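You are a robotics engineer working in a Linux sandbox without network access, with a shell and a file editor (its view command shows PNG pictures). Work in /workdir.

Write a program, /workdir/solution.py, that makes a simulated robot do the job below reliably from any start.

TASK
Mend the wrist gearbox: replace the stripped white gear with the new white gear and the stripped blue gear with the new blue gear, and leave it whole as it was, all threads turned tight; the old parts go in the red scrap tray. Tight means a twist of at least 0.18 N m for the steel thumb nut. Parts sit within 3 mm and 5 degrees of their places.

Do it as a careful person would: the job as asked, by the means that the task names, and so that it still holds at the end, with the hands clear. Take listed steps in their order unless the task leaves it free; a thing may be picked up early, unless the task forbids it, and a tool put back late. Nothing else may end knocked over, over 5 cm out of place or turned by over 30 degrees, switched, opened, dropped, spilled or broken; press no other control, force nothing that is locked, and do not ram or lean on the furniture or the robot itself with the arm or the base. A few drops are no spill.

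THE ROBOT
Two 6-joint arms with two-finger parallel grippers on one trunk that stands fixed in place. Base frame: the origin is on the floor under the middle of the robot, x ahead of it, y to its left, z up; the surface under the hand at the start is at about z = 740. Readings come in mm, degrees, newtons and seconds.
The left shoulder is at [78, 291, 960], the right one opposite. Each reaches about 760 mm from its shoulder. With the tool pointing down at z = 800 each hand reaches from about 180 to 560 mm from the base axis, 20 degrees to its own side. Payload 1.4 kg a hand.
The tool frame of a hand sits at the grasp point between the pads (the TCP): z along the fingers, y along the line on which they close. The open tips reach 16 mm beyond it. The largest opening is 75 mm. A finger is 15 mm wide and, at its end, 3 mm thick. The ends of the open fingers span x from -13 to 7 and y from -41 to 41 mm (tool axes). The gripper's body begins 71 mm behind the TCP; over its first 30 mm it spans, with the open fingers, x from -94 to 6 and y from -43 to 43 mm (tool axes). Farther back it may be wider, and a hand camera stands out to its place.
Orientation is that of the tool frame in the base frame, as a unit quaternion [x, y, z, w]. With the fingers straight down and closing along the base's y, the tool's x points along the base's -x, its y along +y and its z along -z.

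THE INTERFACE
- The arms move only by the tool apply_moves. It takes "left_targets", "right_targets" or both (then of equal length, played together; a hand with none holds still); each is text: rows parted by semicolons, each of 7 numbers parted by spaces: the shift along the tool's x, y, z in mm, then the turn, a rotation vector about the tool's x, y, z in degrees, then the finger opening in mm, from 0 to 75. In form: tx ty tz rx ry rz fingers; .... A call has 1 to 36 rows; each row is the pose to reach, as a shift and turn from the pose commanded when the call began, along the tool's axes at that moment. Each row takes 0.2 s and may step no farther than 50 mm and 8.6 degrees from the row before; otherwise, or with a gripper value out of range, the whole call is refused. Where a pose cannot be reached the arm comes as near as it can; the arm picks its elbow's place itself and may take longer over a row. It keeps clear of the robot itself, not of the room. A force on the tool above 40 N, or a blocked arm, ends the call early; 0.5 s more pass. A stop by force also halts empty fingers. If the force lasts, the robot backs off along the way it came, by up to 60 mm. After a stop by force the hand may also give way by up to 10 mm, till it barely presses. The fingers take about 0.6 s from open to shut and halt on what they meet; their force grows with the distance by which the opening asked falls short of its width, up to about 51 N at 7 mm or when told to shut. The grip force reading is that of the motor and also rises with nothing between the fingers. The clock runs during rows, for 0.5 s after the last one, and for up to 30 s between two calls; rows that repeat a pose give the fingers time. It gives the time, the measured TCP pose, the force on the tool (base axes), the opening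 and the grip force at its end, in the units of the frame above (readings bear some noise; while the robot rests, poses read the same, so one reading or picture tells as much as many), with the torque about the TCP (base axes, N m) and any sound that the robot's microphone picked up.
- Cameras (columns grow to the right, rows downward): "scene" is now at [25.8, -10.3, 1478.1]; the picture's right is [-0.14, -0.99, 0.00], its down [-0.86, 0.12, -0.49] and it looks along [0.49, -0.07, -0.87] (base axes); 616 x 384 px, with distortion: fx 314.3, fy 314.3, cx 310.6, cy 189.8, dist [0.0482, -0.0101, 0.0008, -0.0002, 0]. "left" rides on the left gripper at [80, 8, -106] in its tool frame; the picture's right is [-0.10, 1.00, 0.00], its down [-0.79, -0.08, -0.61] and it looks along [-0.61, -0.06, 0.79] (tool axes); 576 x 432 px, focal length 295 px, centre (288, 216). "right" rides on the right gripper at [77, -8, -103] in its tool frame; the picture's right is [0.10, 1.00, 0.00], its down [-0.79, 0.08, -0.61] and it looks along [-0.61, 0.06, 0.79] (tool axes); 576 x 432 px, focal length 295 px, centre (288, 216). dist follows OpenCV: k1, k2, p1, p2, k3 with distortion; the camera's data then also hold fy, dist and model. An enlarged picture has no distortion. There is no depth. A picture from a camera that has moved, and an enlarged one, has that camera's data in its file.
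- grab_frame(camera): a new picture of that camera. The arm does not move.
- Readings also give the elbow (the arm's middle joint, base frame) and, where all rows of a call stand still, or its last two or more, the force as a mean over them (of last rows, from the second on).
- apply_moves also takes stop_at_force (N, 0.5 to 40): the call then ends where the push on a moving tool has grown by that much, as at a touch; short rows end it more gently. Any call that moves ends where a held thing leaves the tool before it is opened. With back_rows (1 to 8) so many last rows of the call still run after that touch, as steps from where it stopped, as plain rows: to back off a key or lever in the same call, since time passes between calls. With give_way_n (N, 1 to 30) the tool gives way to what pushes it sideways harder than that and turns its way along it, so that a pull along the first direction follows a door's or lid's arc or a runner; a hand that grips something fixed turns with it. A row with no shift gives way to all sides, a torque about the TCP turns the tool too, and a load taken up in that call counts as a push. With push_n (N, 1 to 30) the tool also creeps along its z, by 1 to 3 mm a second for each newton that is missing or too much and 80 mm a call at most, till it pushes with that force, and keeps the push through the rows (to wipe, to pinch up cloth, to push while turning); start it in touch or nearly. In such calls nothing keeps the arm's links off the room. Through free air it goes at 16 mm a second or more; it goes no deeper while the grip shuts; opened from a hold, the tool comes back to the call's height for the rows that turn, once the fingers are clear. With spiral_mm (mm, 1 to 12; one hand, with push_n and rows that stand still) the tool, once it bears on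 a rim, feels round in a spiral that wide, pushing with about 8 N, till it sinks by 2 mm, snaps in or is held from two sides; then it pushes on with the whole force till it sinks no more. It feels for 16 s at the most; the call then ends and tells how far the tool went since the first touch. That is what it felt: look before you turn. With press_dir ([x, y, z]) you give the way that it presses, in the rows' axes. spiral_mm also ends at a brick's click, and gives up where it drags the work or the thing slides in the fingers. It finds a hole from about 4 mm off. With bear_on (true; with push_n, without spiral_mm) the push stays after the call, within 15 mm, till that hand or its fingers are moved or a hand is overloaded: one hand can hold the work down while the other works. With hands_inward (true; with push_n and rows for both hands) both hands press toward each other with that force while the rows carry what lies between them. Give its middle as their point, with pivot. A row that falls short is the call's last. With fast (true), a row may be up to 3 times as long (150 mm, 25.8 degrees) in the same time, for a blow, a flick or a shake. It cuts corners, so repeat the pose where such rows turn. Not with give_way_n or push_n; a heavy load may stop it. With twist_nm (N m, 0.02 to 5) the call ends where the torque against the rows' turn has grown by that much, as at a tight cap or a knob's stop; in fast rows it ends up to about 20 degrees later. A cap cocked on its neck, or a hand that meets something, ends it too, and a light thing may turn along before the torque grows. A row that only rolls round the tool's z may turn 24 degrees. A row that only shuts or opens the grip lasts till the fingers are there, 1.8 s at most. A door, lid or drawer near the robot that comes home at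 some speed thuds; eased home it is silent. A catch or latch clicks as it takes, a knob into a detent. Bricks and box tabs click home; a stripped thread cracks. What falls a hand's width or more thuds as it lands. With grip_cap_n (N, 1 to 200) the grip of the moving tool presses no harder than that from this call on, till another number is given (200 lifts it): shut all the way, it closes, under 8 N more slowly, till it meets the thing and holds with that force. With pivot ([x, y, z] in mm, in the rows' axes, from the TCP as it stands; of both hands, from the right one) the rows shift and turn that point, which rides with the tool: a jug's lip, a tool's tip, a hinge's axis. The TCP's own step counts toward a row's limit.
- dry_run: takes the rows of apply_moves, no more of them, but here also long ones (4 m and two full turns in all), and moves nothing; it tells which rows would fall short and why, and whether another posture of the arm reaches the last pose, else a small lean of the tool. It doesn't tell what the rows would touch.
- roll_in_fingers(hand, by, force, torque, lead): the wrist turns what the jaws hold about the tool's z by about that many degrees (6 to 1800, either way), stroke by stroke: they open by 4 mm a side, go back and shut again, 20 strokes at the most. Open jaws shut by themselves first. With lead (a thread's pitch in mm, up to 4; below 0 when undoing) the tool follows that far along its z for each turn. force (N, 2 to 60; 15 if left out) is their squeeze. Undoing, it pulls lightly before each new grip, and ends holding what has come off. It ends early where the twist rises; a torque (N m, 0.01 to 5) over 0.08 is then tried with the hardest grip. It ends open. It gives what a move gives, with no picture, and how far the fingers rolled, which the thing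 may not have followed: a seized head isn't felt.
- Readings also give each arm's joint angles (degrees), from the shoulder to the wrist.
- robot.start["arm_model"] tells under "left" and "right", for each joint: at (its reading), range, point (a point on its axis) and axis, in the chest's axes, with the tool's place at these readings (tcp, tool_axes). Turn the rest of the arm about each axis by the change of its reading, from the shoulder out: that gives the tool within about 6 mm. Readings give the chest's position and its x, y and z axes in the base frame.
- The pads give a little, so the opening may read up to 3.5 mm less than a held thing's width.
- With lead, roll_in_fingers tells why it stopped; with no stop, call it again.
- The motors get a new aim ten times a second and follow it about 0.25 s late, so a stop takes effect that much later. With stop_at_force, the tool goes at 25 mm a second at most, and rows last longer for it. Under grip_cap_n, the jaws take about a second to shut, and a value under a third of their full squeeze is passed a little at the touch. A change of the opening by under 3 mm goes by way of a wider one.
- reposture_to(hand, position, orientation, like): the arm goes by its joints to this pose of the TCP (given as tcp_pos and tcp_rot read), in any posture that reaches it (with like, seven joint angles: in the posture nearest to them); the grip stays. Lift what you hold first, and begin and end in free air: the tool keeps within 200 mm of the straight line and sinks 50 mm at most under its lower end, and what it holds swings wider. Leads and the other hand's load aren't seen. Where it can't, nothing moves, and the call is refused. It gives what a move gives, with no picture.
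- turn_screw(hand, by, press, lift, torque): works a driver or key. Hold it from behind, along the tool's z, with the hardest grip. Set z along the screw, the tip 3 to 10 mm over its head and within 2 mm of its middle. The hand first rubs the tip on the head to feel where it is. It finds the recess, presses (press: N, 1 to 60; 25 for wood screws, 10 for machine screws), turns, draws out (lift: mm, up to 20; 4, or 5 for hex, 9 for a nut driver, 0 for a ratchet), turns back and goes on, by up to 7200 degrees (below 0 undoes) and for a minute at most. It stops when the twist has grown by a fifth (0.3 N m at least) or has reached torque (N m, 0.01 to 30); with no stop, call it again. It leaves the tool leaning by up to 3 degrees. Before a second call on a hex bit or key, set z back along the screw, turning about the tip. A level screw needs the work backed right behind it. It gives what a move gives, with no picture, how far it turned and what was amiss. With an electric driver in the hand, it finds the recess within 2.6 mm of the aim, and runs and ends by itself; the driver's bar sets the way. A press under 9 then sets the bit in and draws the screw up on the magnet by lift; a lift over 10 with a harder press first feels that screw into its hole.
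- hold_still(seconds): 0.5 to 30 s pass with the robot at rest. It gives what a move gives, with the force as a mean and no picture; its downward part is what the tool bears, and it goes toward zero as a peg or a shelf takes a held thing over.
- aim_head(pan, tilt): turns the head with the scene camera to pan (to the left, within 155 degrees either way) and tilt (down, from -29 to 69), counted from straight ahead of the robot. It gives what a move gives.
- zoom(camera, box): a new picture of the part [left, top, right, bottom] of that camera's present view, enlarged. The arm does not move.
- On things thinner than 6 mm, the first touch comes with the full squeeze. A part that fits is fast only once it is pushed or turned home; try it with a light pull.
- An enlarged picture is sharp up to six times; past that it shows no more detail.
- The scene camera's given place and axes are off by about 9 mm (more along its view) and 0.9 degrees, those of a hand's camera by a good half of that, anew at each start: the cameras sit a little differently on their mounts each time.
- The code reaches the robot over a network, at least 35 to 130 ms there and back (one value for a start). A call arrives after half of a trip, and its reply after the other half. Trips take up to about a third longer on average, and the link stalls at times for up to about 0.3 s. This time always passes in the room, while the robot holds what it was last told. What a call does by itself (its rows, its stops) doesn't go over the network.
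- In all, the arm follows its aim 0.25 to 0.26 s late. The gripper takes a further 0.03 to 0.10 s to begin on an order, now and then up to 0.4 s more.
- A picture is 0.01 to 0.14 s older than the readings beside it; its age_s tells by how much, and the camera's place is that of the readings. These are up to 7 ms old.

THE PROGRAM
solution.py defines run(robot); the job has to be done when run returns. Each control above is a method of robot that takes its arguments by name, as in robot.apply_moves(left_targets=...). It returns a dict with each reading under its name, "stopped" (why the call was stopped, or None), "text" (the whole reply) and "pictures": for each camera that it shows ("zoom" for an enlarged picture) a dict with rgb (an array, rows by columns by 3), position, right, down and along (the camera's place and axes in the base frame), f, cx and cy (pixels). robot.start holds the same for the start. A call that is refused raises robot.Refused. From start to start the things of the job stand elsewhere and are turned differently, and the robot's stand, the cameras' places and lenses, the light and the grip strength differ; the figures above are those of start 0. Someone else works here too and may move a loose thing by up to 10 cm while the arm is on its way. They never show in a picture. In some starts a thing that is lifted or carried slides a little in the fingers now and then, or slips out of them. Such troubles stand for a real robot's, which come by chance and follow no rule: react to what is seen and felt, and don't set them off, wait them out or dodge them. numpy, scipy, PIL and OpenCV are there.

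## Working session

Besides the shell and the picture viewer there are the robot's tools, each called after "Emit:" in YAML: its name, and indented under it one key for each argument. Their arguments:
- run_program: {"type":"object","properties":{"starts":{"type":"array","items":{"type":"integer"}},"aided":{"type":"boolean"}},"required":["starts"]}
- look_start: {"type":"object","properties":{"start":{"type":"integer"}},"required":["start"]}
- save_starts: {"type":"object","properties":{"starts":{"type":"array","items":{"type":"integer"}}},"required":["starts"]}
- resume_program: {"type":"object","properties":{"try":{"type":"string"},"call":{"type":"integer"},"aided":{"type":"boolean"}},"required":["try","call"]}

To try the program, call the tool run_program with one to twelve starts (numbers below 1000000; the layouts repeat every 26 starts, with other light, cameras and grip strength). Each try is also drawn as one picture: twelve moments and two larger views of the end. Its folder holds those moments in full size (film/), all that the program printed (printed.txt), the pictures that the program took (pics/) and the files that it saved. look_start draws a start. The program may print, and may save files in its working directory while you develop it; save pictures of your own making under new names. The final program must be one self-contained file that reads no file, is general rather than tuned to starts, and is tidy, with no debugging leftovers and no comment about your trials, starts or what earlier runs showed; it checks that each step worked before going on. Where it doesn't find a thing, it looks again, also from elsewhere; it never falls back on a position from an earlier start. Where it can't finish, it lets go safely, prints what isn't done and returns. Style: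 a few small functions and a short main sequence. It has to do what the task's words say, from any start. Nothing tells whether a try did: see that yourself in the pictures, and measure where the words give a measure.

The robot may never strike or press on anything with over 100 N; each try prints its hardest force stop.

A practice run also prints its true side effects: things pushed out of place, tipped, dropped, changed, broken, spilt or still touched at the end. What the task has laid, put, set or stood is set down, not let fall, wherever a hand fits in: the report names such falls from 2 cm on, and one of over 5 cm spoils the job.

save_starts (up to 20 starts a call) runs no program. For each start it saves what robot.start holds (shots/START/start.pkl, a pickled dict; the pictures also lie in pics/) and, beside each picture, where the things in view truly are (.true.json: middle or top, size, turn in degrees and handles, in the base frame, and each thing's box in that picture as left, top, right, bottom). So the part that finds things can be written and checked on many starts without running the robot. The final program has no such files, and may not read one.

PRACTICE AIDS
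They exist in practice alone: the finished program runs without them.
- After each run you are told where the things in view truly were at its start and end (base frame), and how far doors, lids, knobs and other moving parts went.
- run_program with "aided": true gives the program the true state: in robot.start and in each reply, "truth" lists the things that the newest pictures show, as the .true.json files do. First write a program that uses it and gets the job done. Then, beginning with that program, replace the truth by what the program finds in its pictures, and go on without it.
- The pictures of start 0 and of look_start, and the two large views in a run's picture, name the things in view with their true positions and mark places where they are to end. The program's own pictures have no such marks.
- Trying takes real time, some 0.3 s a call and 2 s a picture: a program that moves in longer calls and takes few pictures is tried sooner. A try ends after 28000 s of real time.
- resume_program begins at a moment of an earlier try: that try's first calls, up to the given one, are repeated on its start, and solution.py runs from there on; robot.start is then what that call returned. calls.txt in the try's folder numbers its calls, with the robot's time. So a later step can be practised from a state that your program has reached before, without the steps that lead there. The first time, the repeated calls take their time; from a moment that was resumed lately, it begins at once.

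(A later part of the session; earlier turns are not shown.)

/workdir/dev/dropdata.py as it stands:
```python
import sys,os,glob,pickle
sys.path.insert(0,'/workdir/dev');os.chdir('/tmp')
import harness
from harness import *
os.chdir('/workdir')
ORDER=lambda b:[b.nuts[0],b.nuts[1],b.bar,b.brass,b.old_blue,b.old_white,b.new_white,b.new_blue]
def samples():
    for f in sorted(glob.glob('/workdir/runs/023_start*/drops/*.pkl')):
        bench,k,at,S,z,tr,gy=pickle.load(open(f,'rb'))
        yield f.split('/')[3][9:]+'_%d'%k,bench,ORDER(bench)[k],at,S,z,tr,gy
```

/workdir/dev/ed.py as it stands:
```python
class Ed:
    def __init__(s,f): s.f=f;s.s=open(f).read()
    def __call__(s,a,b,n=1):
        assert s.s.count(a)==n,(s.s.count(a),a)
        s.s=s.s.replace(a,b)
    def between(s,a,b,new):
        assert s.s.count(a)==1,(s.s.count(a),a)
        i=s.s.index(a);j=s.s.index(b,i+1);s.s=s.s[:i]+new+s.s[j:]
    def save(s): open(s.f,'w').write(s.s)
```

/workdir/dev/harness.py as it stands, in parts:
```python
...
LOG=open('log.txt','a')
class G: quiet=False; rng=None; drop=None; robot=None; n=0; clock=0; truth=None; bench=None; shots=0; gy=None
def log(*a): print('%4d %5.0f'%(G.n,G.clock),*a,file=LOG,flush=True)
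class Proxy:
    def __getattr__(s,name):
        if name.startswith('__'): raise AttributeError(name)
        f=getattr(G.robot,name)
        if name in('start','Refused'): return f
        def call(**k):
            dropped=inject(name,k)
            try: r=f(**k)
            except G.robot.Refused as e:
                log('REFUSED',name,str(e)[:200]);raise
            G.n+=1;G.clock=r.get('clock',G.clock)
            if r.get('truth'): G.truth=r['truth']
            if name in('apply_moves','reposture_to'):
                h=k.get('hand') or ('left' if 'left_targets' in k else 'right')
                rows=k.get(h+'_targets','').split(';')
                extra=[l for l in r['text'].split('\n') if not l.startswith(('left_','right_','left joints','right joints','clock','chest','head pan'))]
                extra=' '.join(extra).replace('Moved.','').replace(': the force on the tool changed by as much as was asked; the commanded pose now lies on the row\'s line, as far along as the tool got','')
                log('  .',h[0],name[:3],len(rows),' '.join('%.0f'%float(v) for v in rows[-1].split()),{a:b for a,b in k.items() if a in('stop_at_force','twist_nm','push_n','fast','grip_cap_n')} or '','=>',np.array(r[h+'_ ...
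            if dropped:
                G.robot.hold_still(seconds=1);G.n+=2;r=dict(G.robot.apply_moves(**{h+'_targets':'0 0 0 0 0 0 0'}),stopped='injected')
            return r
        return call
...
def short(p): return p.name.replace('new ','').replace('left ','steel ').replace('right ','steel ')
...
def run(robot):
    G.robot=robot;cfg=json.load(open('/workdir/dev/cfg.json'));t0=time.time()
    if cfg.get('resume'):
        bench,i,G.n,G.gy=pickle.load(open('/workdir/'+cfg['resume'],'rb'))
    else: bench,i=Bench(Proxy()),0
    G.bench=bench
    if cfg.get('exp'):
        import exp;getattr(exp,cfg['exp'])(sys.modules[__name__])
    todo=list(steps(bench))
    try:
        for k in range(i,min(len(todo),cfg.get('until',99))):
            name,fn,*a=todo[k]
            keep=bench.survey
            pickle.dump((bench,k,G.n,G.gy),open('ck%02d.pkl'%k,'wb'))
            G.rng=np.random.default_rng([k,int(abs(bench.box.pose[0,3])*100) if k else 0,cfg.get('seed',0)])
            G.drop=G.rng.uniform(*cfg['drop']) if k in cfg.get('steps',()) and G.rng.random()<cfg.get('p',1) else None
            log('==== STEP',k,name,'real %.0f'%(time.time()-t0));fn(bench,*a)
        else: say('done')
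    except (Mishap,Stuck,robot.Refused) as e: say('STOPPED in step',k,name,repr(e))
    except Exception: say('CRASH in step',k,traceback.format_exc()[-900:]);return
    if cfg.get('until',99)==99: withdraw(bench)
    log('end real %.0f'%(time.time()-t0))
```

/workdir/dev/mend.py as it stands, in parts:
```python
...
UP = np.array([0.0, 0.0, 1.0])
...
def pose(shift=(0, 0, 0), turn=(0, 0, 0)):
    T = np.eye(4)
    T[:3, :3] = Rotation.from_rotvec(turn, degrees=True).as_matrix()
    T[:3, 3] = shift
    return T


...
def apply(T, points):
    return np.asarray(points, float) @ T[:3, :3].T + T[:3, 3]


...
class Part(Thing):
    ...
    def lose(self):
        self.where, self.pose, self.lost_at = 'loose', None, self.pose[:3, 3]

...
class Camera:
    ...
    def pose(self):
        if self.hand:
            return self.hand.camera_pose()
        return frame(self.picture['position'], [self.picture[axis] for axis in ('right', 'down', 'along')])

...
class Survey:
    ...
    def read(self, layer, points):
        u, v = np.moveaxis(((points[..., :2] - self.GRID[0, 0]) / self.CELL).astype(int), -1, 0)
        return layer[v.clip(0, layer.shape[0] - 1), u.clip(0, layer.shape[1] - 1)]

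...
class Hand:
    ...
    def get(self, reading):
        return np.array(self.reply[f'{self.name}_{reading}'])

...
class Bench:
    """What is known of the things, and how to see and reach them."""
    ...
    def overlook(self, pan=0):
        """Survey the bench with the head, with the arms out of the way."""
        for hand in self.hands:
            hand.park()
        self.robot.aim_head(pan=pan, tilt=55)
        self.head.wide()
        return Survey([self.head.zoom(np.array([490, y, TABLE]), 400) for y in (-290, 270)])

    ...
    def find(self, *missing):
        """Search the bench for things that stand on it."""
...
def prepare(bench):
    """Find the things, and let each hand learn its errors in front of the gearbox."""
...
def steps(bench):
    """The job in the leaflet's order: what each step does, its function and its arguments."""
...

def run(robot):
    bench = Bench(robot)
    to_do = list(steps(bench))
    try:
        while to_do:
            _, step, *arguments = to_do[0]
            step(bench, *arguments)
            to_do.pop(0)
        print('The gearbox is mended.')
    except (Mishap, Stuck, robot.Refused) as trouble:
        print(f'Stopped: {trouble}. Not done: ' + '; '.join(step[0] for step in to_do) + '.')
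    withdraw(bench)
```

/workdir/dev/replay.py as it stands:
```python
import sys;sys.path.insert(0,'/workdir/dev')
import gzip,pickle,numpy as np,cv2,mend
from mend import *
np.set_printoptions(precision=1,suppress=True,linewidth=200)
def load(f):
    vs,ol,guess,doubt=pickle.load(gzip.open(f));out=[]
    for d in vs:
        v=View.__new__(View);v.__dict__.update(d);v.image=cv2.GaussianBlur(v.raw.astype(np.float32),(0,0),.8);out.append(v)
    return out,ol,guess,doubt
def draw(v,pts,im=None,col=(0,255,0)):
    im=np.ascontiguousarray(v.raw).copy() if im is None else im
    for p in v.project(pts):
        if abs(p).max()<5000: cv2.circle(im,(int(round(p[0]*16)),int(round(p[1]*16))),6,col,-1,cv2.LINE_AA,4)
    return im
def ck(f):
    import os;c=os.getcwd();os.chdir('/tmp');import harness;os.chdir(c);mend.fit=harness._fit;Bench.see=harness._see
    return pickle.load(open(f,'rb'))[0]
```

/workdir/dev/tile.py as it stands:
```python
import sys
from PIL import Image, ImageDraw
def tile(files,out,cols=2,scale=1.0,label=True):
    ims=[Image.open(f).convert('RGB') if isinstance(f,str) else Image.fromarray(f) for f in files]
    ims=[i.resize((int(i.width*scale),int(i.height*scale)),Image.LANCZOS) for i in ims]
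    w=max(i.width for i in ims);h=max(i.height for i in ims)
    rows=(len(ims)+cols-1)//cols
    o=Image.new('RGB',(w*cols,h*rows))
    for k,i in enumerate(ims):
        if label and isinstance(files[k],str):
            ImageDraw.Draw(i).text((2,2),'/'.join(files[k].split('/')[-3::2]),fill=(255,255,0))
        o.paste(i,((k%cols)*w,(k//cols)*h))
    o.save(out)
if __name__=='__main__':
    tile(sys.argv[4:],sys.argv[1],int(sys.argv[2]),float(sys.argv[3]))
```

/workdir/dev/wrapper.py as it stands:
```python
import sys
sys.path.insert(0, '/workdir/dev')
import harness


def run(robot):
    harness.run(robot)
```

```bash
cd /workdir; ls runs/034_start550/pics | head -24 | tr '\n' ' '; cat runs/034_start550/pics/$(ls runs/034_start550/pics | grep zoom.json | head -1); echo; cat dev/offhunt3.py | head -40; python3 - <<'EOF'
import pickle
s=pickle.load(open('shots/4/start.pkl','rb'));print(list(s.keys()))
import json,glob
print(open(glob.glob('shots/4/*/*scene.true.json')[0]).read()[:500] if glob.glob('shots/4/*/*scene.true.json') else glob.glob('shots/4/*'))
EOF
```

```text
000_left.json 000_left.png 000_right.json 000_right.png 000_scene.json 000_scene.png 007_scene.json 007_scene.png 008_zoom.json 008_zoom.png 009_zoom.json 009_zoom.png 010_zoom.json 010_zoom.png 011_zoom.json 011_zoom.png 012_zoom.json 012_zoom.png 013_zoom.json 013_zoom.png 018_zoom.json 018_zoom.png 019_left.json 019_left.png {"position": [33.4, -0.0, 1485.1], "right": [-0.0007, -1.0, 0.0], "down": [-0.8193, 0.0005, -0.5734], "along": [0.5734, -0.0004, -0.8193], "f": 678.6, "cx": 92.0, "cy": 154.3, "age_s": 0.021}
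"""Change detection and fits on the recorded drops."""
import sys;sys.path.insert(0,'/workdir/dev')
from dropdata import *
from builtins import print
import replay,copy
from offhunt import refresh
mend.fit=harness._fit;Bench.see=harness._see;os.chdir('/tmp')
for i,(n,b,p,at,S,z,tr,gy) in enumerate(samples()):
    if i%2!=int(sys.argv[1]): continue
    refresh(b);G.truth,G.gy,G.bench=tr,gy,b
    class C: zoom=lambda *a:copy.deepcopy(z)
    if n=='18_2': p=b.nuts[1]
    if n=='11_1': b.new_white.pose=None
    name=short(p);p.pose=None
    S=S if isinstance(S,Survey) else Survey(S)
    if not [o for o in b.parts if o.pose is not None]: continue
    news=S.news(b.survey,[o for o in b.parts if o.pose is not None],p.size)
    for t in tr:
        if t['name']!=name or 'centre' not in t: continue
        c=apply(b.box.pose,np.array(t['centre'])-(490,gy,740))
        if any(norm(o.pose[:3,3]-c)<12 for o in b.known(but=p)): continue
        d=[norm(z.project(q)-z.project(c)) for q in news]
        k=int(np.argmin(d)) if d else -1
        print(n,p.name,'true',c,'tilt',t['tilt'],'news',len(news),'rank',k,'px %.0f'%d[k] if d else '',end=' ')
        if d and z.shows(z.project(c)+[[0,25],[0,-25],[25,0],[-25,0]]).all() and len(sys.argv)>2:
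            t0=time.time();f=harness._lr(b,C(),p,news[k]+20*unit(z.eye-news[k]),55+p.size/2);s0=f[1]
            if f[1]>.4: f=max(f,harness._lr(b,C(),p,p.hull(f[2]).mean(0),15),key=first)
            if f[2] is not None:
                top=max([p.height]+[r.high for r in p.rods]);print('%.0fs %.2f %.2f tip %d'%(time.time()-t0,s0,f[1],tipped(f[2])),apply(f[2],top/2*UP)-c,end='')
        print(flush=True)
['stopped', 'text', 'clock', 'left_tcp_pos', 'left_tcp_rot', 'left_ft_force', 'left_moment', 'left_opening', 'left_finger_force', 'left_joint angles', 'left_elbow', 'right_tcp_pos', 'right_tcp_rot', 'right_ft_force', 'right_moment', 'right_opening', 'right_finger_force', 'right_joint angles', 'right_elbow', 'chest position', 'chest axes', 'head pan, tilt', 'pictures', 'arm_model']
{"time_s": 0.0, "things": [{"name": "white gear", "centre": [345.0, 274.0, 759.0], "size": [48.0, 48.0, 38.0], "yaw": -6.0, "tilt": 0, "foot_top_z": [740.0, 778.0], "box": [203, 219, 222, 237]}, {"name": "blue gear", "centre": [386.0, -2.0, 755.0], "size": [48.0, 48.0, 29.0], "yaw": 58.0, "tilt": 0, "foot_top_z": [740.0, 769.0], "box": [305, 207, 322, 223]}, {"name": "brass gear", "centre": [490.0, -82.0, 809.0], "size": [48.0, 48.0, 20.0], "yaw": -90.0, "tilt": 0, "foot_top_z": [799.0, 819.0], 
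```

```bash
cd /workdir; cat > /tmp/e3.py <<'EOF'
from ed import Ed
rep=Ed('dev/harness.py')
rep("        if name in('start','Refused'): return f\n","        if name=='start' and G.start: return G.start\n        if name in('start','Refused'): return f\n")
rep("class G: quiet=False;","class G: start=None; quiet=False;")
rep("    else: bench,i=Bench(Proxy()),0\n","    elif cfg.get('rebuild'): bench,i=rebuild(robot,cfg),cfg['step']\n    else: bench,i=Bench(Proxy()),0\n")
rep("def run(robot):\n",'''def rebuild(robot,cfg):
    """The bench's state part-way through a try that ran without this wrapper; both hands empty."""
    import glob
    from PIL import Image
    d='/workdir/runs/'+cfg['rebuild'];n=d.split('start')[1];G.n=cfg['call'];G.gy=cfg['gy']
    G.start={**pickle.load(open('/workdir/shots/%s/start.pkl'%n,'rb')),**{k:v for k,v in robot.start.items() if k not in('pictures','arm_model')}}
    log('START',robot.start['text'][:1500].replace('\\n',' | '))
    for name in cfg.get('shots',()):
        log('TRUTH',[(t['name'],t['centre'],t['tilt']) for t in robot.grab_frame(camera=name)['truth'] if 'centre' in t]);G.n+=1
    bench=G.bench=Bench(Proxy())
    files=iter(sorted(f for f in glob.glob(d+'/pics/*.json') if not os.path.basename(f).startswith('000')))
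    class Old:
        def aim_head(s,**k): pass
        def zoom(s,camera,box=None):
            f=next(files);p=json.load(open(f));p['rgb']=np.array(Image.open(f[:-5]+'.png').convert('RGB'));return {'pictures':{'zoom':p,'scene':p}}
        grab_frame=zoom
    bench.robot=bench.head.robot=Old()
    for h in bench.hands: h.parked=True
    bench.find(bench.box,bench.tray,bench.new_white,bench.new_blue)
    bench.robot=bench.head.robot=Proxy()
    for h in bench.hands: h.parked=False;h.opening=float(min(75,max(0,h.get('opening'))))
    bench.overlook();truth=[t for t in robot.grab_frame(camera='scene')['truth'] if 'centre' in t];G.n+=1
    for p in bench.parts:
        ts=[t for t in truth if t['name']==short(p)]
        if not ts: log('unseen',p.name);p.lose();continue
        t=min(ts,key=lambda t:(t['centre'][2]<790,abs(t['centre'][1]-G.gy-p.seat[1,3])));truth.remove(t)
        top=max([p.height]+[r.high for r in p.rods]);c=np.array(t['centre'])-(490,G.gy,740)
        if norm(c-apply(p.seat,top/2*UP))<9: p.where,p.pose='gearbox',bench.box.pose@p.seat@pose(round(c[2]-p.seat[2,3]-top/2)*UP*(p in bench.nuts))
        else:
            p.pose=bench.box.pose@pose(c-top/2*UP,(t['yaw']+90)*UP*(not p.round));p.where='tray' if 'stripped' in p.name and c[1]<-200 else 'table'
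        if p.name==cfg.get('lost'):
            p.lose()
            if cfg.get('lost_at'): p.lost_at=np.array(cfg['lost_at'],float)
        log('state',p.name,p.where,t['centre'],t['tilt'])
    find,bench.find=bench.find,lambda *a:None
    prepare(bench);del bench.find
    return bench
def run(robot):
''')
rep.save()
EOF
PYTHONPATH=dev python3 /tmp/e3.py; echo '{"rebuild":"034_start550","call":298,"gy":-50,"step":11,"until":12,"lost":"brass gear"}' > dev/cfg.json; cp dev/wrapper.py solution.py; python3 - <<'EOF'
import sys;sys.path.insert(0,'dev')
import mend,pickle
class R: start=pickle.load(open('shots/550/start.pkl','rb'))
print([(i,s[0]) for i,s in enumerate(mend.steps(mend.Bench(R())))])
EOF
```

```text
[(0, 'find the things'), (1, 'unscrew the left thumb nut'), (2, 'lay the left thumb nut aside'), (3, 'unscrew the right thumb nut'), (4, 'lay the right thumb nut aside'), (5, 'take the bearing bar off'), (6, 'take the brass gear off'), (7, 'scrap the stripped blue gear'), (8, 'scrap the stripped white gear'), (9, 'fit the new white gear'), (10, 'fit the new blue gear'), (11, 'fit the brass gear'), (12, 'fit the bearing bar'), (13, 'screw the left thumb nut on'), (14, 'screw the right thumb nut on')]
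```

Emit:
resume_program:
  try: "034_start550"
  call: 298
  aided: true

```text
start 550: the program ran to its end; ended at 1024 s after 272 calls; force stops 0; side effects: none; picture: runs/036_start550/film.png
truly, at the start (base frame, mm): white gear middle [345.0, 274.0, 759.0], turned -6.0 degrees; blue gear middle [386.0, -2.0, 755.0], turned 58.0 degrees; brass gear middle [490.0, -82.0, 809.0], turned -90.0 degrees; bearing bar middle [490.0, -50.0, 824.0], turned -90.0 degrees; steel thumb nut middle [490.0, 38.0, 835.0], turned -90.0 degrees; steel thumb nut middle [490.0, -138.0, 835.0], turned -90.0 degrees; stripped white gear middle [490.0, -19.0, 800.0], turned -90.0 degrees; stripped blue gear middle [490.0, -50.0, 804.0], turned -90.0 degrees; red scrap tray top [490.0, -340.0, 744.0], turned -90.0 degrees; red scrap tray middle [490.0, -340.0, 754.0], turned -90.0 degrees
truly, at the end (base frame, mm): white gear middle [490.0, -19.0, 800.0], turned -80.0 degrees; blue gear middle [490.0, -50.0, 804.0], turned 41.0 degrees; brass gear middle [490.0, -82.0, 809.0], turned 109.0 degrees; bearing bar middle [300.0, -186.0, 744.0], turned -91.0 degrees; steel thumb nut middle [359.0, -60.0, 747.0], turned 62.0 degrees; steel thumb nut middle [312.0, -1.0, 747.0], turned 127.0 degrees; stripped white gear middle [489.0, -369.0, 763.0], turned -102.0 degrees; stripped blue gear middle [489.0, -313.0, 759.0], turned -107.0 degrees; red scrap tray top [490.0, -340.0, 744.0], turned -90.0 degrees; leaflet middle [719.0, 0.0, 873.0], turned -99.0 degrees; red scrap tray middle [490.0, -340.0, 754.0], turned -90.0 degrees
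532 the brass gear slipped out of the fingers
570 done
```

```bash
cd /workdir; ls runs | tail -3; grep -v " rep \|orient\|mount" runs/036_start550/log.txt | sed -n '28,200p' | cut -c1-170 | grep -v "^.*> \(put\|draw_off\|release\|lay_aside\)" | head -110
```

```text
034_start803
034_start830
036_start550
 341   584 look_round scene brass gear [365.7  41. ] 7s 0.76 [386.2  40.  760.1] tip 179 est-true [-0.5  0.2  0.1]
 342   584 look_round scene brass gear [386.2  40. ] 12s 0.76 [386.2  40.  760.1] tip 179 est-true [-0.6  0.2  0.1]
 342   584 note brass gear loose tip 179 [([377.0, 35.0, 750.0], 180)]
 342   584 > pick brass gear gearbox
 342   584 plan left 2s tilt 47 head -66 slope 0.00 needed -131 width 46
 343   603   . l app 12 -6 -435 70 47 -19 67 70  => [372.1  48.3 900.6] o 69.7 F [-3.  2.  0.] Mz -0.02 e125 
 344   605   . l app 5 67 2 60 -0 -0 0 70  => [373.3  45.9 810.5] o 69.7 F [-0.  0.  1.] Mz 0.0 e133 
 346   606 see left brass gear 0.69 [386.9  36.3 758.9] lean [-119.2  134.2] d [  0.7  -3.7  -1.1   0.3  -0.1 -12.1] est-true [ 0.1 -3.5 -1.1]
 347   608   . l app 1 10 -0 13 -0 0 0 60  => [374.4  42.8 793.4] o 59.6 F [ 1.  0. -1.] Mz 0.0 e133 
 348   610   . l app 8 22 1 20 -0 -0 0 60 {'stop_at_force': 8} => [373.5  43.5 764. ] o 59.6 F [ 2. -0.  2.] Mz 0.05 e134 
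 349   611   . l app 1 -0 -0 0 0 -0 0 0  => [373.6  43.6 764.1] o 46.7 F [-1. -0. -0.] Mz -0.01 e134 
 350   615   . l app 16 -58 -1 -52 0 -0 0 0 {'stop_at_force': 20} => [371.5  45.1 838.2] o 46.7 F [-0. -1. -2.] Mz 0.01 e130 
 350   615 < draw_off brass gear to seat [-114.8  114.5   34.3 -170.    56.3    1. ]
 350   615 > set_down left
 351   617   . l app 3 -47 -1 -42 0 -0 0 0  => [369.6  46.4 900.4] o 46.7 F [ 1. -0. -3.] Mz -0.06 e125 
 352   620   . l app 14 -19 18 31 2 85 67 0  => [402.3  14.8 895.2] o 46.7 F [-4.  7. -1.] Mz 0.04 e52 
 353   622   . l app 4 -59 2 57 -0 -0 -0 0  => [403.9  16.4 812.4] o 46.7 F [1. 1. 0.] Mz 0.0 e58 
 355   623 see left brass gear 0.56 [415.3  20.2 806.5] lean [-37.7  81.2] d [ 0.3  0.   0.9 -0.3  0.1  0. ] est-true [-0.5 -0.   2.1]
 356   626   . l app 16 -44 1 42 0 0 0 0 {'stop_at_force': 8} => [401.5  15.3 779.7] o 46.7 F [ 1. -2. -2.] Mz 0.06 e57 stopped in row 10 (left hand)
 357   627   . l app 7 -16 2 19 -0 2 0 0 {'stop_at_force': 12} => [402.5  14.9 779.3] o 46.7 F [-0. -0.  5.] Mz 0.18 e57 stopped in row 4 (left hand)
 358   629   . l app 7 -17 1 19 -0 1 -1 0 {'stop_at_force': 17} => [402.3  13.5 779.6] o 46.7 F [-2.  1.  2.] Mz -0.03 e55 stopped in row 6 (left hand)
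 359   630   . l app 1 -0 0 0 -0 -0 0 60  => [402.5  13.9 779.4] o 59.8 F [-2.  3.  2.] Mz 0.04 e55 
 360   631   . l app 4 32 -2 -31 -0 0 -0 60  => [402.4  14.3 822. ] o 59.8 F [-0.  0. -0.] Mz -0.02 e55 
 362   632 see left brass gear 0.16 [423.6  24.  775.4] lean [-40.1  58.5] d [ 9.9  6.7  1.4 11.2 -9.3 -1. ] est-true [ -8.  -25.   28.8]
 362   632 > hunt brass gear
 363   634   . l app 3 54 -4 -52 -0 0 -0 60  => [400.5  16.8 896.3] o 59.8 F [ 2. -4. -1.] Mz -0.03 e52 
 365   640   . l app 21 191 -411 153 31 -33 -145 60  => [237.2 461.7 948.6] o 59.8 F [-1. -0.  0.] Mz 0.03 e125 
 370   641 see scene brass gear 0.22 [495.4 -66.8 794.6] lean [-1.4 -0.7] d [-5.3  8.9 -4.4 -1.4 -0.7  2.3] est-true [  56.6 -123.3   54.6]
 371   641 look_round scene brass gear [416.7  48.8] 9s 0.72 [437.1  56.3 760.1] tip 179 est-true [-0.6  0.1  0.1]
 372   641 look_round scene brass gear [437.1  56.3] 10s 0.72 [437.1  56.3 760.1] tip 179 est-true [-0.5  0.1  0.1]
 372   641 note brass gear loose tip 179 [([428.0, 51.0, 750.0], 180)]
 372   641 > pick brass gear gearbox
 372   641 plan left 2s tilt 47 head -18 slope 0.00 needed -131 width 46
 373   660   . l app 12 -50 -437 90 19 -23 29 70  => [418.4  56.6 897.1] o 69.7 F [-3.  2.  0.] Mz 0.05 e122 
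 374   662   . l app 5 66 1 62 0 -0 -0 70  => [418.   54.  805.5] o 69.7 F [-0. -0.  2.] Mz -0.01 e129 
 376   663 see left brass gear 0.68 [436.5  53.8 759.1] lean [  37.2 -175.9] d [-0.5 -2.5 -0.9  0.2  0.3 -0. ] est-true [-1.2 -2.4 -0.9]
 377   664   . l app 1 11 -2 11 -0 0 0 60  => [418.3  52.5 790.4] o 59.8 F [0. 0. 3.] Mz -0.01 e129 
 378   666   . l app 8 22 0 21 0 -0 -0 60 {'stop_at_force': 8} => [419.5  54.6 761.4] o 59.8 F [-3.  2.  2.] Mz -0.02 e130 
 379   668   . l app 1 0 -0 -0 0 -0 0 0  => [419.6  55.  761.5] o 46.7 F [ 1. -2.  0.] Mz -0.02 e130 
 380   671   . l app 16 -56 -1 -53 -0 -0 0 0 {'stop_at_force': 20} => [415.8  56.2 834.9] o 46.7 F [-0.  0. -4.] Mz -0.02 e127 
 380   671 < draw_off brass gear to seat [ -66.7  131.2   33.8 -113.  -137.9   -0.1]
 380   671 > set_down left
 381   673   . l app 3 -47 -1 -44 -0 -0 0 0  => [415.9  55.8 900.6] o 46.7 F [-1.  0. -3.] Mz -0.02 e120 
 382   677   . l app 17 5 -40 4 1 62 118 0  => [403.3  16.  894.3] o 46.7 F [ 2. -5. -2.] Mz 0.04 e54 
 383   678   . l app 4 -59 1 58 -0 -0 -0 0  => [402.8  14.1 812.8] o 46.7 F [ 0.  1. -1.] Mz -0.01 e58 
 385   680 see left brass gear 0.54 [414.   17.4 806.5] lean [-79.5  35.5] d [ 1.6 -0.6  0.2 -0.5 -0.3 -0.1] est-true [-1.7 -1.9  2.2]
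 386   683   . l app 16 -43 -1 42 0 0 0 0 {'stop_at_force': 8} => [402.3  16.9 774.1] o 46.7 F [-0. -1.  0.] Mz -0.04 e59 stopped in row 12 (left hand)
 387   685   . l app 5 -13 2 14 -0 1 -0 0 {'stop_at_force': 12} => [405.1  15.1 772.1] o 46.7 F [ 2. -6.  2.] Mz 0.2 e56 stopped in row 5 (left hand)
 388   687   . l app 5 -12 -1 12 -0 -0 -1 0 {'stop_at_force': 17} => [405.3  15.2 772.8] o 46.7 F [ 3. -6.  3.] Mz 0.21 e56 stopped in row 5 (left hand)
 389   688   . l app 1 0 0 0 -0 -0 -0 60  => [405.   14.5 773.3] o 59.6 F [ 0. -0.  1.] Mz 0.04 e56 
 390   689   . l app 4 32 -1 -31 -0 -0 -0 60  => [404.4  17.1 813.3] o 59.6 F [-2.  2.  1.] Mz 0.03 e57 
 392   690 see left brass gear 0.13 [418.7  24.  767.8] lean [-70.   37.7] d [ 2.3  5.4  1.   4.6 -2.9 -0.3] est-true [-12.8 -24.6  19.7]
 392   690 > hunt brass gear
 393   692   . l app 3 61 -2 -58 -0 -0 -0 60  => [403.6  17.3 896.2] o 59.6 F [ 1. -1. -2.] Mz -0.06 e53 
 395   698   . l app 20 206 -408 144 31 -31 -144 60  => [235.5 462.9 950.4] o 59.6 F [-1. -1. -1.] Mz 0.01 e125 
 400   698 see scene brass gear 0.22 [495.4 -66.9 794.5] lean [-1.6 -0.5] d [-5.3  8.9 -4.5 -1.6 -0.5  2.3] est-true [  56.6 -123.3   54.5]
 401   698 look_round scene brass gear [416.7  48.8] 10s 0.73 [437.   56.4 760. ] tip 179 est-true [-0.7  0.2  0. ]
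 402   698 look_round scene brass gear [437.   56.4] 11s 0.72 [437.   56.4 760. ] tip 179 est-true [-0.6  0.2  0. ]
 402   698 note brass gear loose tip 179 [([428.0, 51.0, 750.0], 180)]
 402   698 > pick brass gear gearbox
 402   698 plan left 2s tilt 47 head -20 slope 0.00 needed -131 width 46
 403   718   . l app 12 -50 -437 90 20 -23 30 70  => [419.   54.6 897.2] o 69.7 F [-2.  3.  1.] Mz -0.05 e122 
 404   719   . l app 5 66 1 62 0 -0 -0 70  => [419.4  54.2 808.4] o 69.7 F [-1.  1.  1.] Mz 0.03 e129 
 406   720 see left brass gear 0.63 [437.3  55.4 758.9] lean [-147.5  102.6] d [ 0.3 -1.  -1.1  0.3  0.2  0.3] est-true [-0.4 -0.8 -1.1]
 407   722   . l app 1 11 -1 11 -0 0 0 60  => [419.9  54.5 793.3] o 59.6 F [-1. -1.  1.] Mz 0.01 e129 
 408   724   . l app 8 22 0 20 0 -0 -0 60 {'stop_at_force': 8} => [419.   53.5 762.6] o 59.6 F [-0. -0.  2.] Mz -0.02 e130 
 409   725   . l app 1 -0 0 0 -0 -0 0 0  => [419.2  54.7 762.5] o 46.7 F [ 0.  1. -1.] Mz 0.01 e130 
 410   729   . l app 16 -57 -1 -53 -0 -0 0 0 {'stop_at_force': 20} => [417.2  57.6 836.8] o 46.7 F [ 0.  0. -4.] Mz -0.02 e127 
 410   729 < draw_off brass gear to seat [ -64.2  134.5   34.5 -170.7   55.2    1.8]
 410   729 > set_down left
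 411   731   . l app 3 -45 -1 -42 -0 -0 0 0  => [416.7  57.2 898.5] o 46.7 F [-0.  0. -4.] Mz 0.02 e121 
 412   735   . l app 17 4 -43 2 1 64 116 0  => [401.5  15.2 893.5] o 46.7 F [-4.  8. -1.] Mz 0.0 e51 
 413   736   . l app 4 -59 2 57 -0 -0 -0 0  => [402.1  14.4 812.1] o 46.7 F [-0.  2. -1.] Mz 0.01 e56 
 415   737 see left brass gear 0.55 [413.7  18.2 805.6] lean [-88.8  11.4] d [-0.5  0.4  0.3 -0.4 -0.4 -0.2] est-true [-1.1 -1.   2.3]
 416   741   . l app 16 -43 2 42 0 -0 0 0 {'stop_at_force': 8} => [403.2  14.9 772.6] o 46.7 F [ 2. -8.  0.] Mz 0.18 e55 stopped in row 14 (left hand)
 417   743   . l app 5 -12 -0 13 0 0 0 0 {'stop_at_force': 12} => [402.8  16.  772.3] o 46.7 F [ 2. -4.  1.] Mz 0.13 e56 stopped in row 4 (left hand)
 418   744   . l app 5 -12 1 12 0 -0 -0 0 {'stop_at_force': 17} => [402.   16.5 773.2] o 46.7 F [ 0. -3.  3.] Mz -0.15 e54 stopped in row 5 (left hand)
 419   745   . l app 1 -0 0 -0 0 -0 0 60  => [403.1  16.4 772.6] o 59.8 F [ 1. -4.  1.] Mz 0.05 e54 
 420   747   . l app 4 33 -2 -31 -0 -0 0 60  => [402.4  16.  815.9] o 59.8 F [ 4. -7. -4.] Mz -0.05 e55 
 422   748 see left brass gear 0.10 [416.7  28.6 768.4] lean [-85.8  17.6] d [ 3.2  8.1  1.6  0.3  0.8 -1.3] est-true [-18.8 -28.8  19.3]
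 422   748 > hunt brass gear
 423   749   . l app 3 60 -3 -57 -0 -0 0 60  => [401.2  18.7 897.2] o 59.8 F [ 3. -4.  0.] Mz 0.05 e52 
 425   755   . l app 20 205 -403 150 30 -32 -144 60  => [237.2 463.6 947.6] o 59.8 F [-0. -1. -1.] Mz 0.04 e126 
 430   756 see scene brass gear 0.22 [495.2 -66.8 794.5] lean [-1.4 -0.3] d [-5.5  8.9 -4.5 -1.4 -0.3  1.8] est-true [  52.5 -132.3   54.5]
 431   756 look_round scene brass gear [418.7  60.5] 10s 0.73 [440.8  66.  760.1] tip 179 est-true [-0.7  0.7  0.1]
 432   756 look_round scene brass gear [440.9  66. ] 12s 0.74 [440.7  66.  760.1] tip 179 est-true [-0.8  0.8  0.1]
 432   756 note brass gear loose tip 179 [([432.0, 60.0, 750.0], 180)]
 432   756 > pick brass gear gearbox
 432   756 plan left 2s tilt 48 head -25 slope 0.01 needed -131 width 46
 433   776   . l app 12 -56 -428 92 23 -23 35 70  => [424.   64.  897.6] o 69.7 F [-3.  2.  0.] Mz -0.02 e123 
 434   778   . l app 5 67 1 61 0 -0 -0 70  => [423.7  65.7 809.2] o 69.7 F [ 0. -1.  0.] Mz 0.02 e131 
 436   779 see left brass gear 0.63 [441.5  64.8 758.7] lean [-137.   116.1] d [ 0.8 -1.3 -1.4  0.4  0.3  0.2] est-true [-0.1 -0.4 -1.3]
 437   780   . l app 1 11 -1 12 -0 0 0 60  => [424.7  65.4 792.9] o 59.8 F [-0. -1.  1.] Mz 0.03 e131 
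 438   783   . l app 8 22 0 20 0 -0 -0 60 {'stop_at_force': 8} => [424.2  65.5 761.4] o 59.8 F [-2.  3.  2.] Mz -0.01 e131 
 439   784   . l app 1 -0 0 0 0 0 -0 0  => [424.9  65.4 761.9] o 46.7 F [ 1. -1. -0.] Mz 0.03 e131 
 440   788   . l app 16 -57 -1 -53 0 0 -0 0 {'stop_at_force': 20} => [421.8  67.5 835.3] o 46.7 F [ 1. -1. -4.] Mz -0.01 e129 
 440   788 < draw_off brass gear to seat [ -61.   143.1   33.3 -167.9   62.8    1.9]
 440   788 > set_down left
 441   790   . l app 3 -47 -1 -43 -0 -0 -0 0  => [422.3  68.1 898.8] o 46.7 F [-0. -0. -4.] Mz 0.0 e123 
 442   794   . l app 17 2 -53 7 2 67 110 0  => [401.7  15.  893.6] o 46.7 F [-2.  4. -1.] Mz 0.02 e52 
 443   795   . l app 4 -59 1 58 -0 -0 -0 0  => [400.5  16.4 811.7] o 46.7 F [-2.  5. -0.] Mz 0.02 e59 
 445   796 see left brass gear 0.52 [411.7  19.5 806.5] lean [-89.3  10.9] d [ 0.4 -0.3  0.8 -0.4 -0.4  0.1] est-true [-1.  -0.7  3.1]
 446   800   . l app 16 -43 1 42 0 0 0 0 {'stop_at_force': 8} => [403.4  17.1 771.7] o 46.7 F [ 1. -3. -0.] Mz 0.06 e57 stopped in row 14 (left hand)
 447   802   . l app 5 -12 1 12 -0 0 -0 0 {'stop_at_force': 12} => [403.6  17.2 772.1] o 46.7 F [ 2. -7.  0.] Mz 0.04 e56 stopped in row 3 (left hand)
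 448   803   . l app 5 -13 1 12 -0 0 -0 0 {'stop_at_force': 17} => [402.4  17.  773. ] o 46.7 F [ 3. -6.  2.] Mz 0.15 e57 stopped in row 5 (left hand)
 449   805   . l app 1 0 -0 0 -0 0 0 60  => [402.5  16.8 773. ] o 59.8 F [ 1. -0.  0.] Mz -0.01 e57 
 450   806   . l app 4 32 -1 -31 -0 -0 -0 60  => [404.2  16.6 815.5] o 59.8 F [ 0. -1. -1.] Mz -0.01 e59 
 452   807 see left brass gear 0.10 [415.   33.3 770.1] lean [-85.4  11.3] d [ 1.5 12.9  2.4  0.  -1.3  5.1] est-true [-22.2 -20.5  21.2]
 452   807 > hunt brass gear
 453   809   . l app 3 59 -2 -57 -0 0 0 60  => [404.6  16.9 895.1] o 59.8 F [-1.  2. -1.] Mz -0.02 e54 
```

```bash
cd /workdir; ls runs/036_start550/film; grep -v " rep \|orient\|mount" runs/036_start550/log.txt | sed -n '28,400p' | grep "plan\|note\|PRINT\|STEP" | cut -c1-130 | tail -12; python3 dev/tile.py /tmp/a.png 2 1.1 runs/034_start550/film/10_*.png runs/036_start550/ov/0355.jpg runs/036_start550/ov/0362.jpg runs/036_start550/ov/0392.jpg
```

```text
00_0s.png
01_41s.png
02_104s.png
03_162s.png
04_230s.png
05_324s.png
06_500s.png
07_615s.png
08_736s.png
09_815s.png
10_931s.png
11_1024s.png
 432   756 note brass gear loose tip 179 [([432.0, 60.0, 750.0], 180)]
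 432   756 plan left 2s tilt 48 head -25 slope 0.01 needed -131 width 46
 462   815 note brass gear loose tip 179 [([433.0, 57.0, 750.0], 180)]
 462   815 plan left 1s tilt 48 head -29 slope 0.00 needed -131 width 46
 492   872 note brass gear loose tip 179 [([432.0, 63.0, 750.0], 180)]
 492   872 plan left 2s tilt 48 head -23 slope -0.00 needed -131 width 46
 522   931 note brass gear loose tip 179 [([428.0, 61.0, 750.0], 180)]
 522   931 plan left 2s tilt 48 head -19 slope 0.00 needed -131 width 46
 532   966 PRINT the brass gear slipped out of the fingers
 541   972 note brass gear table tip 0 [([398.0, 189.0, 750.0], 0)]
 541   972 plan left 1s tilt 27 head -31 slope 0.00 needed 27 width 23
 570  1024 PRINT done
```

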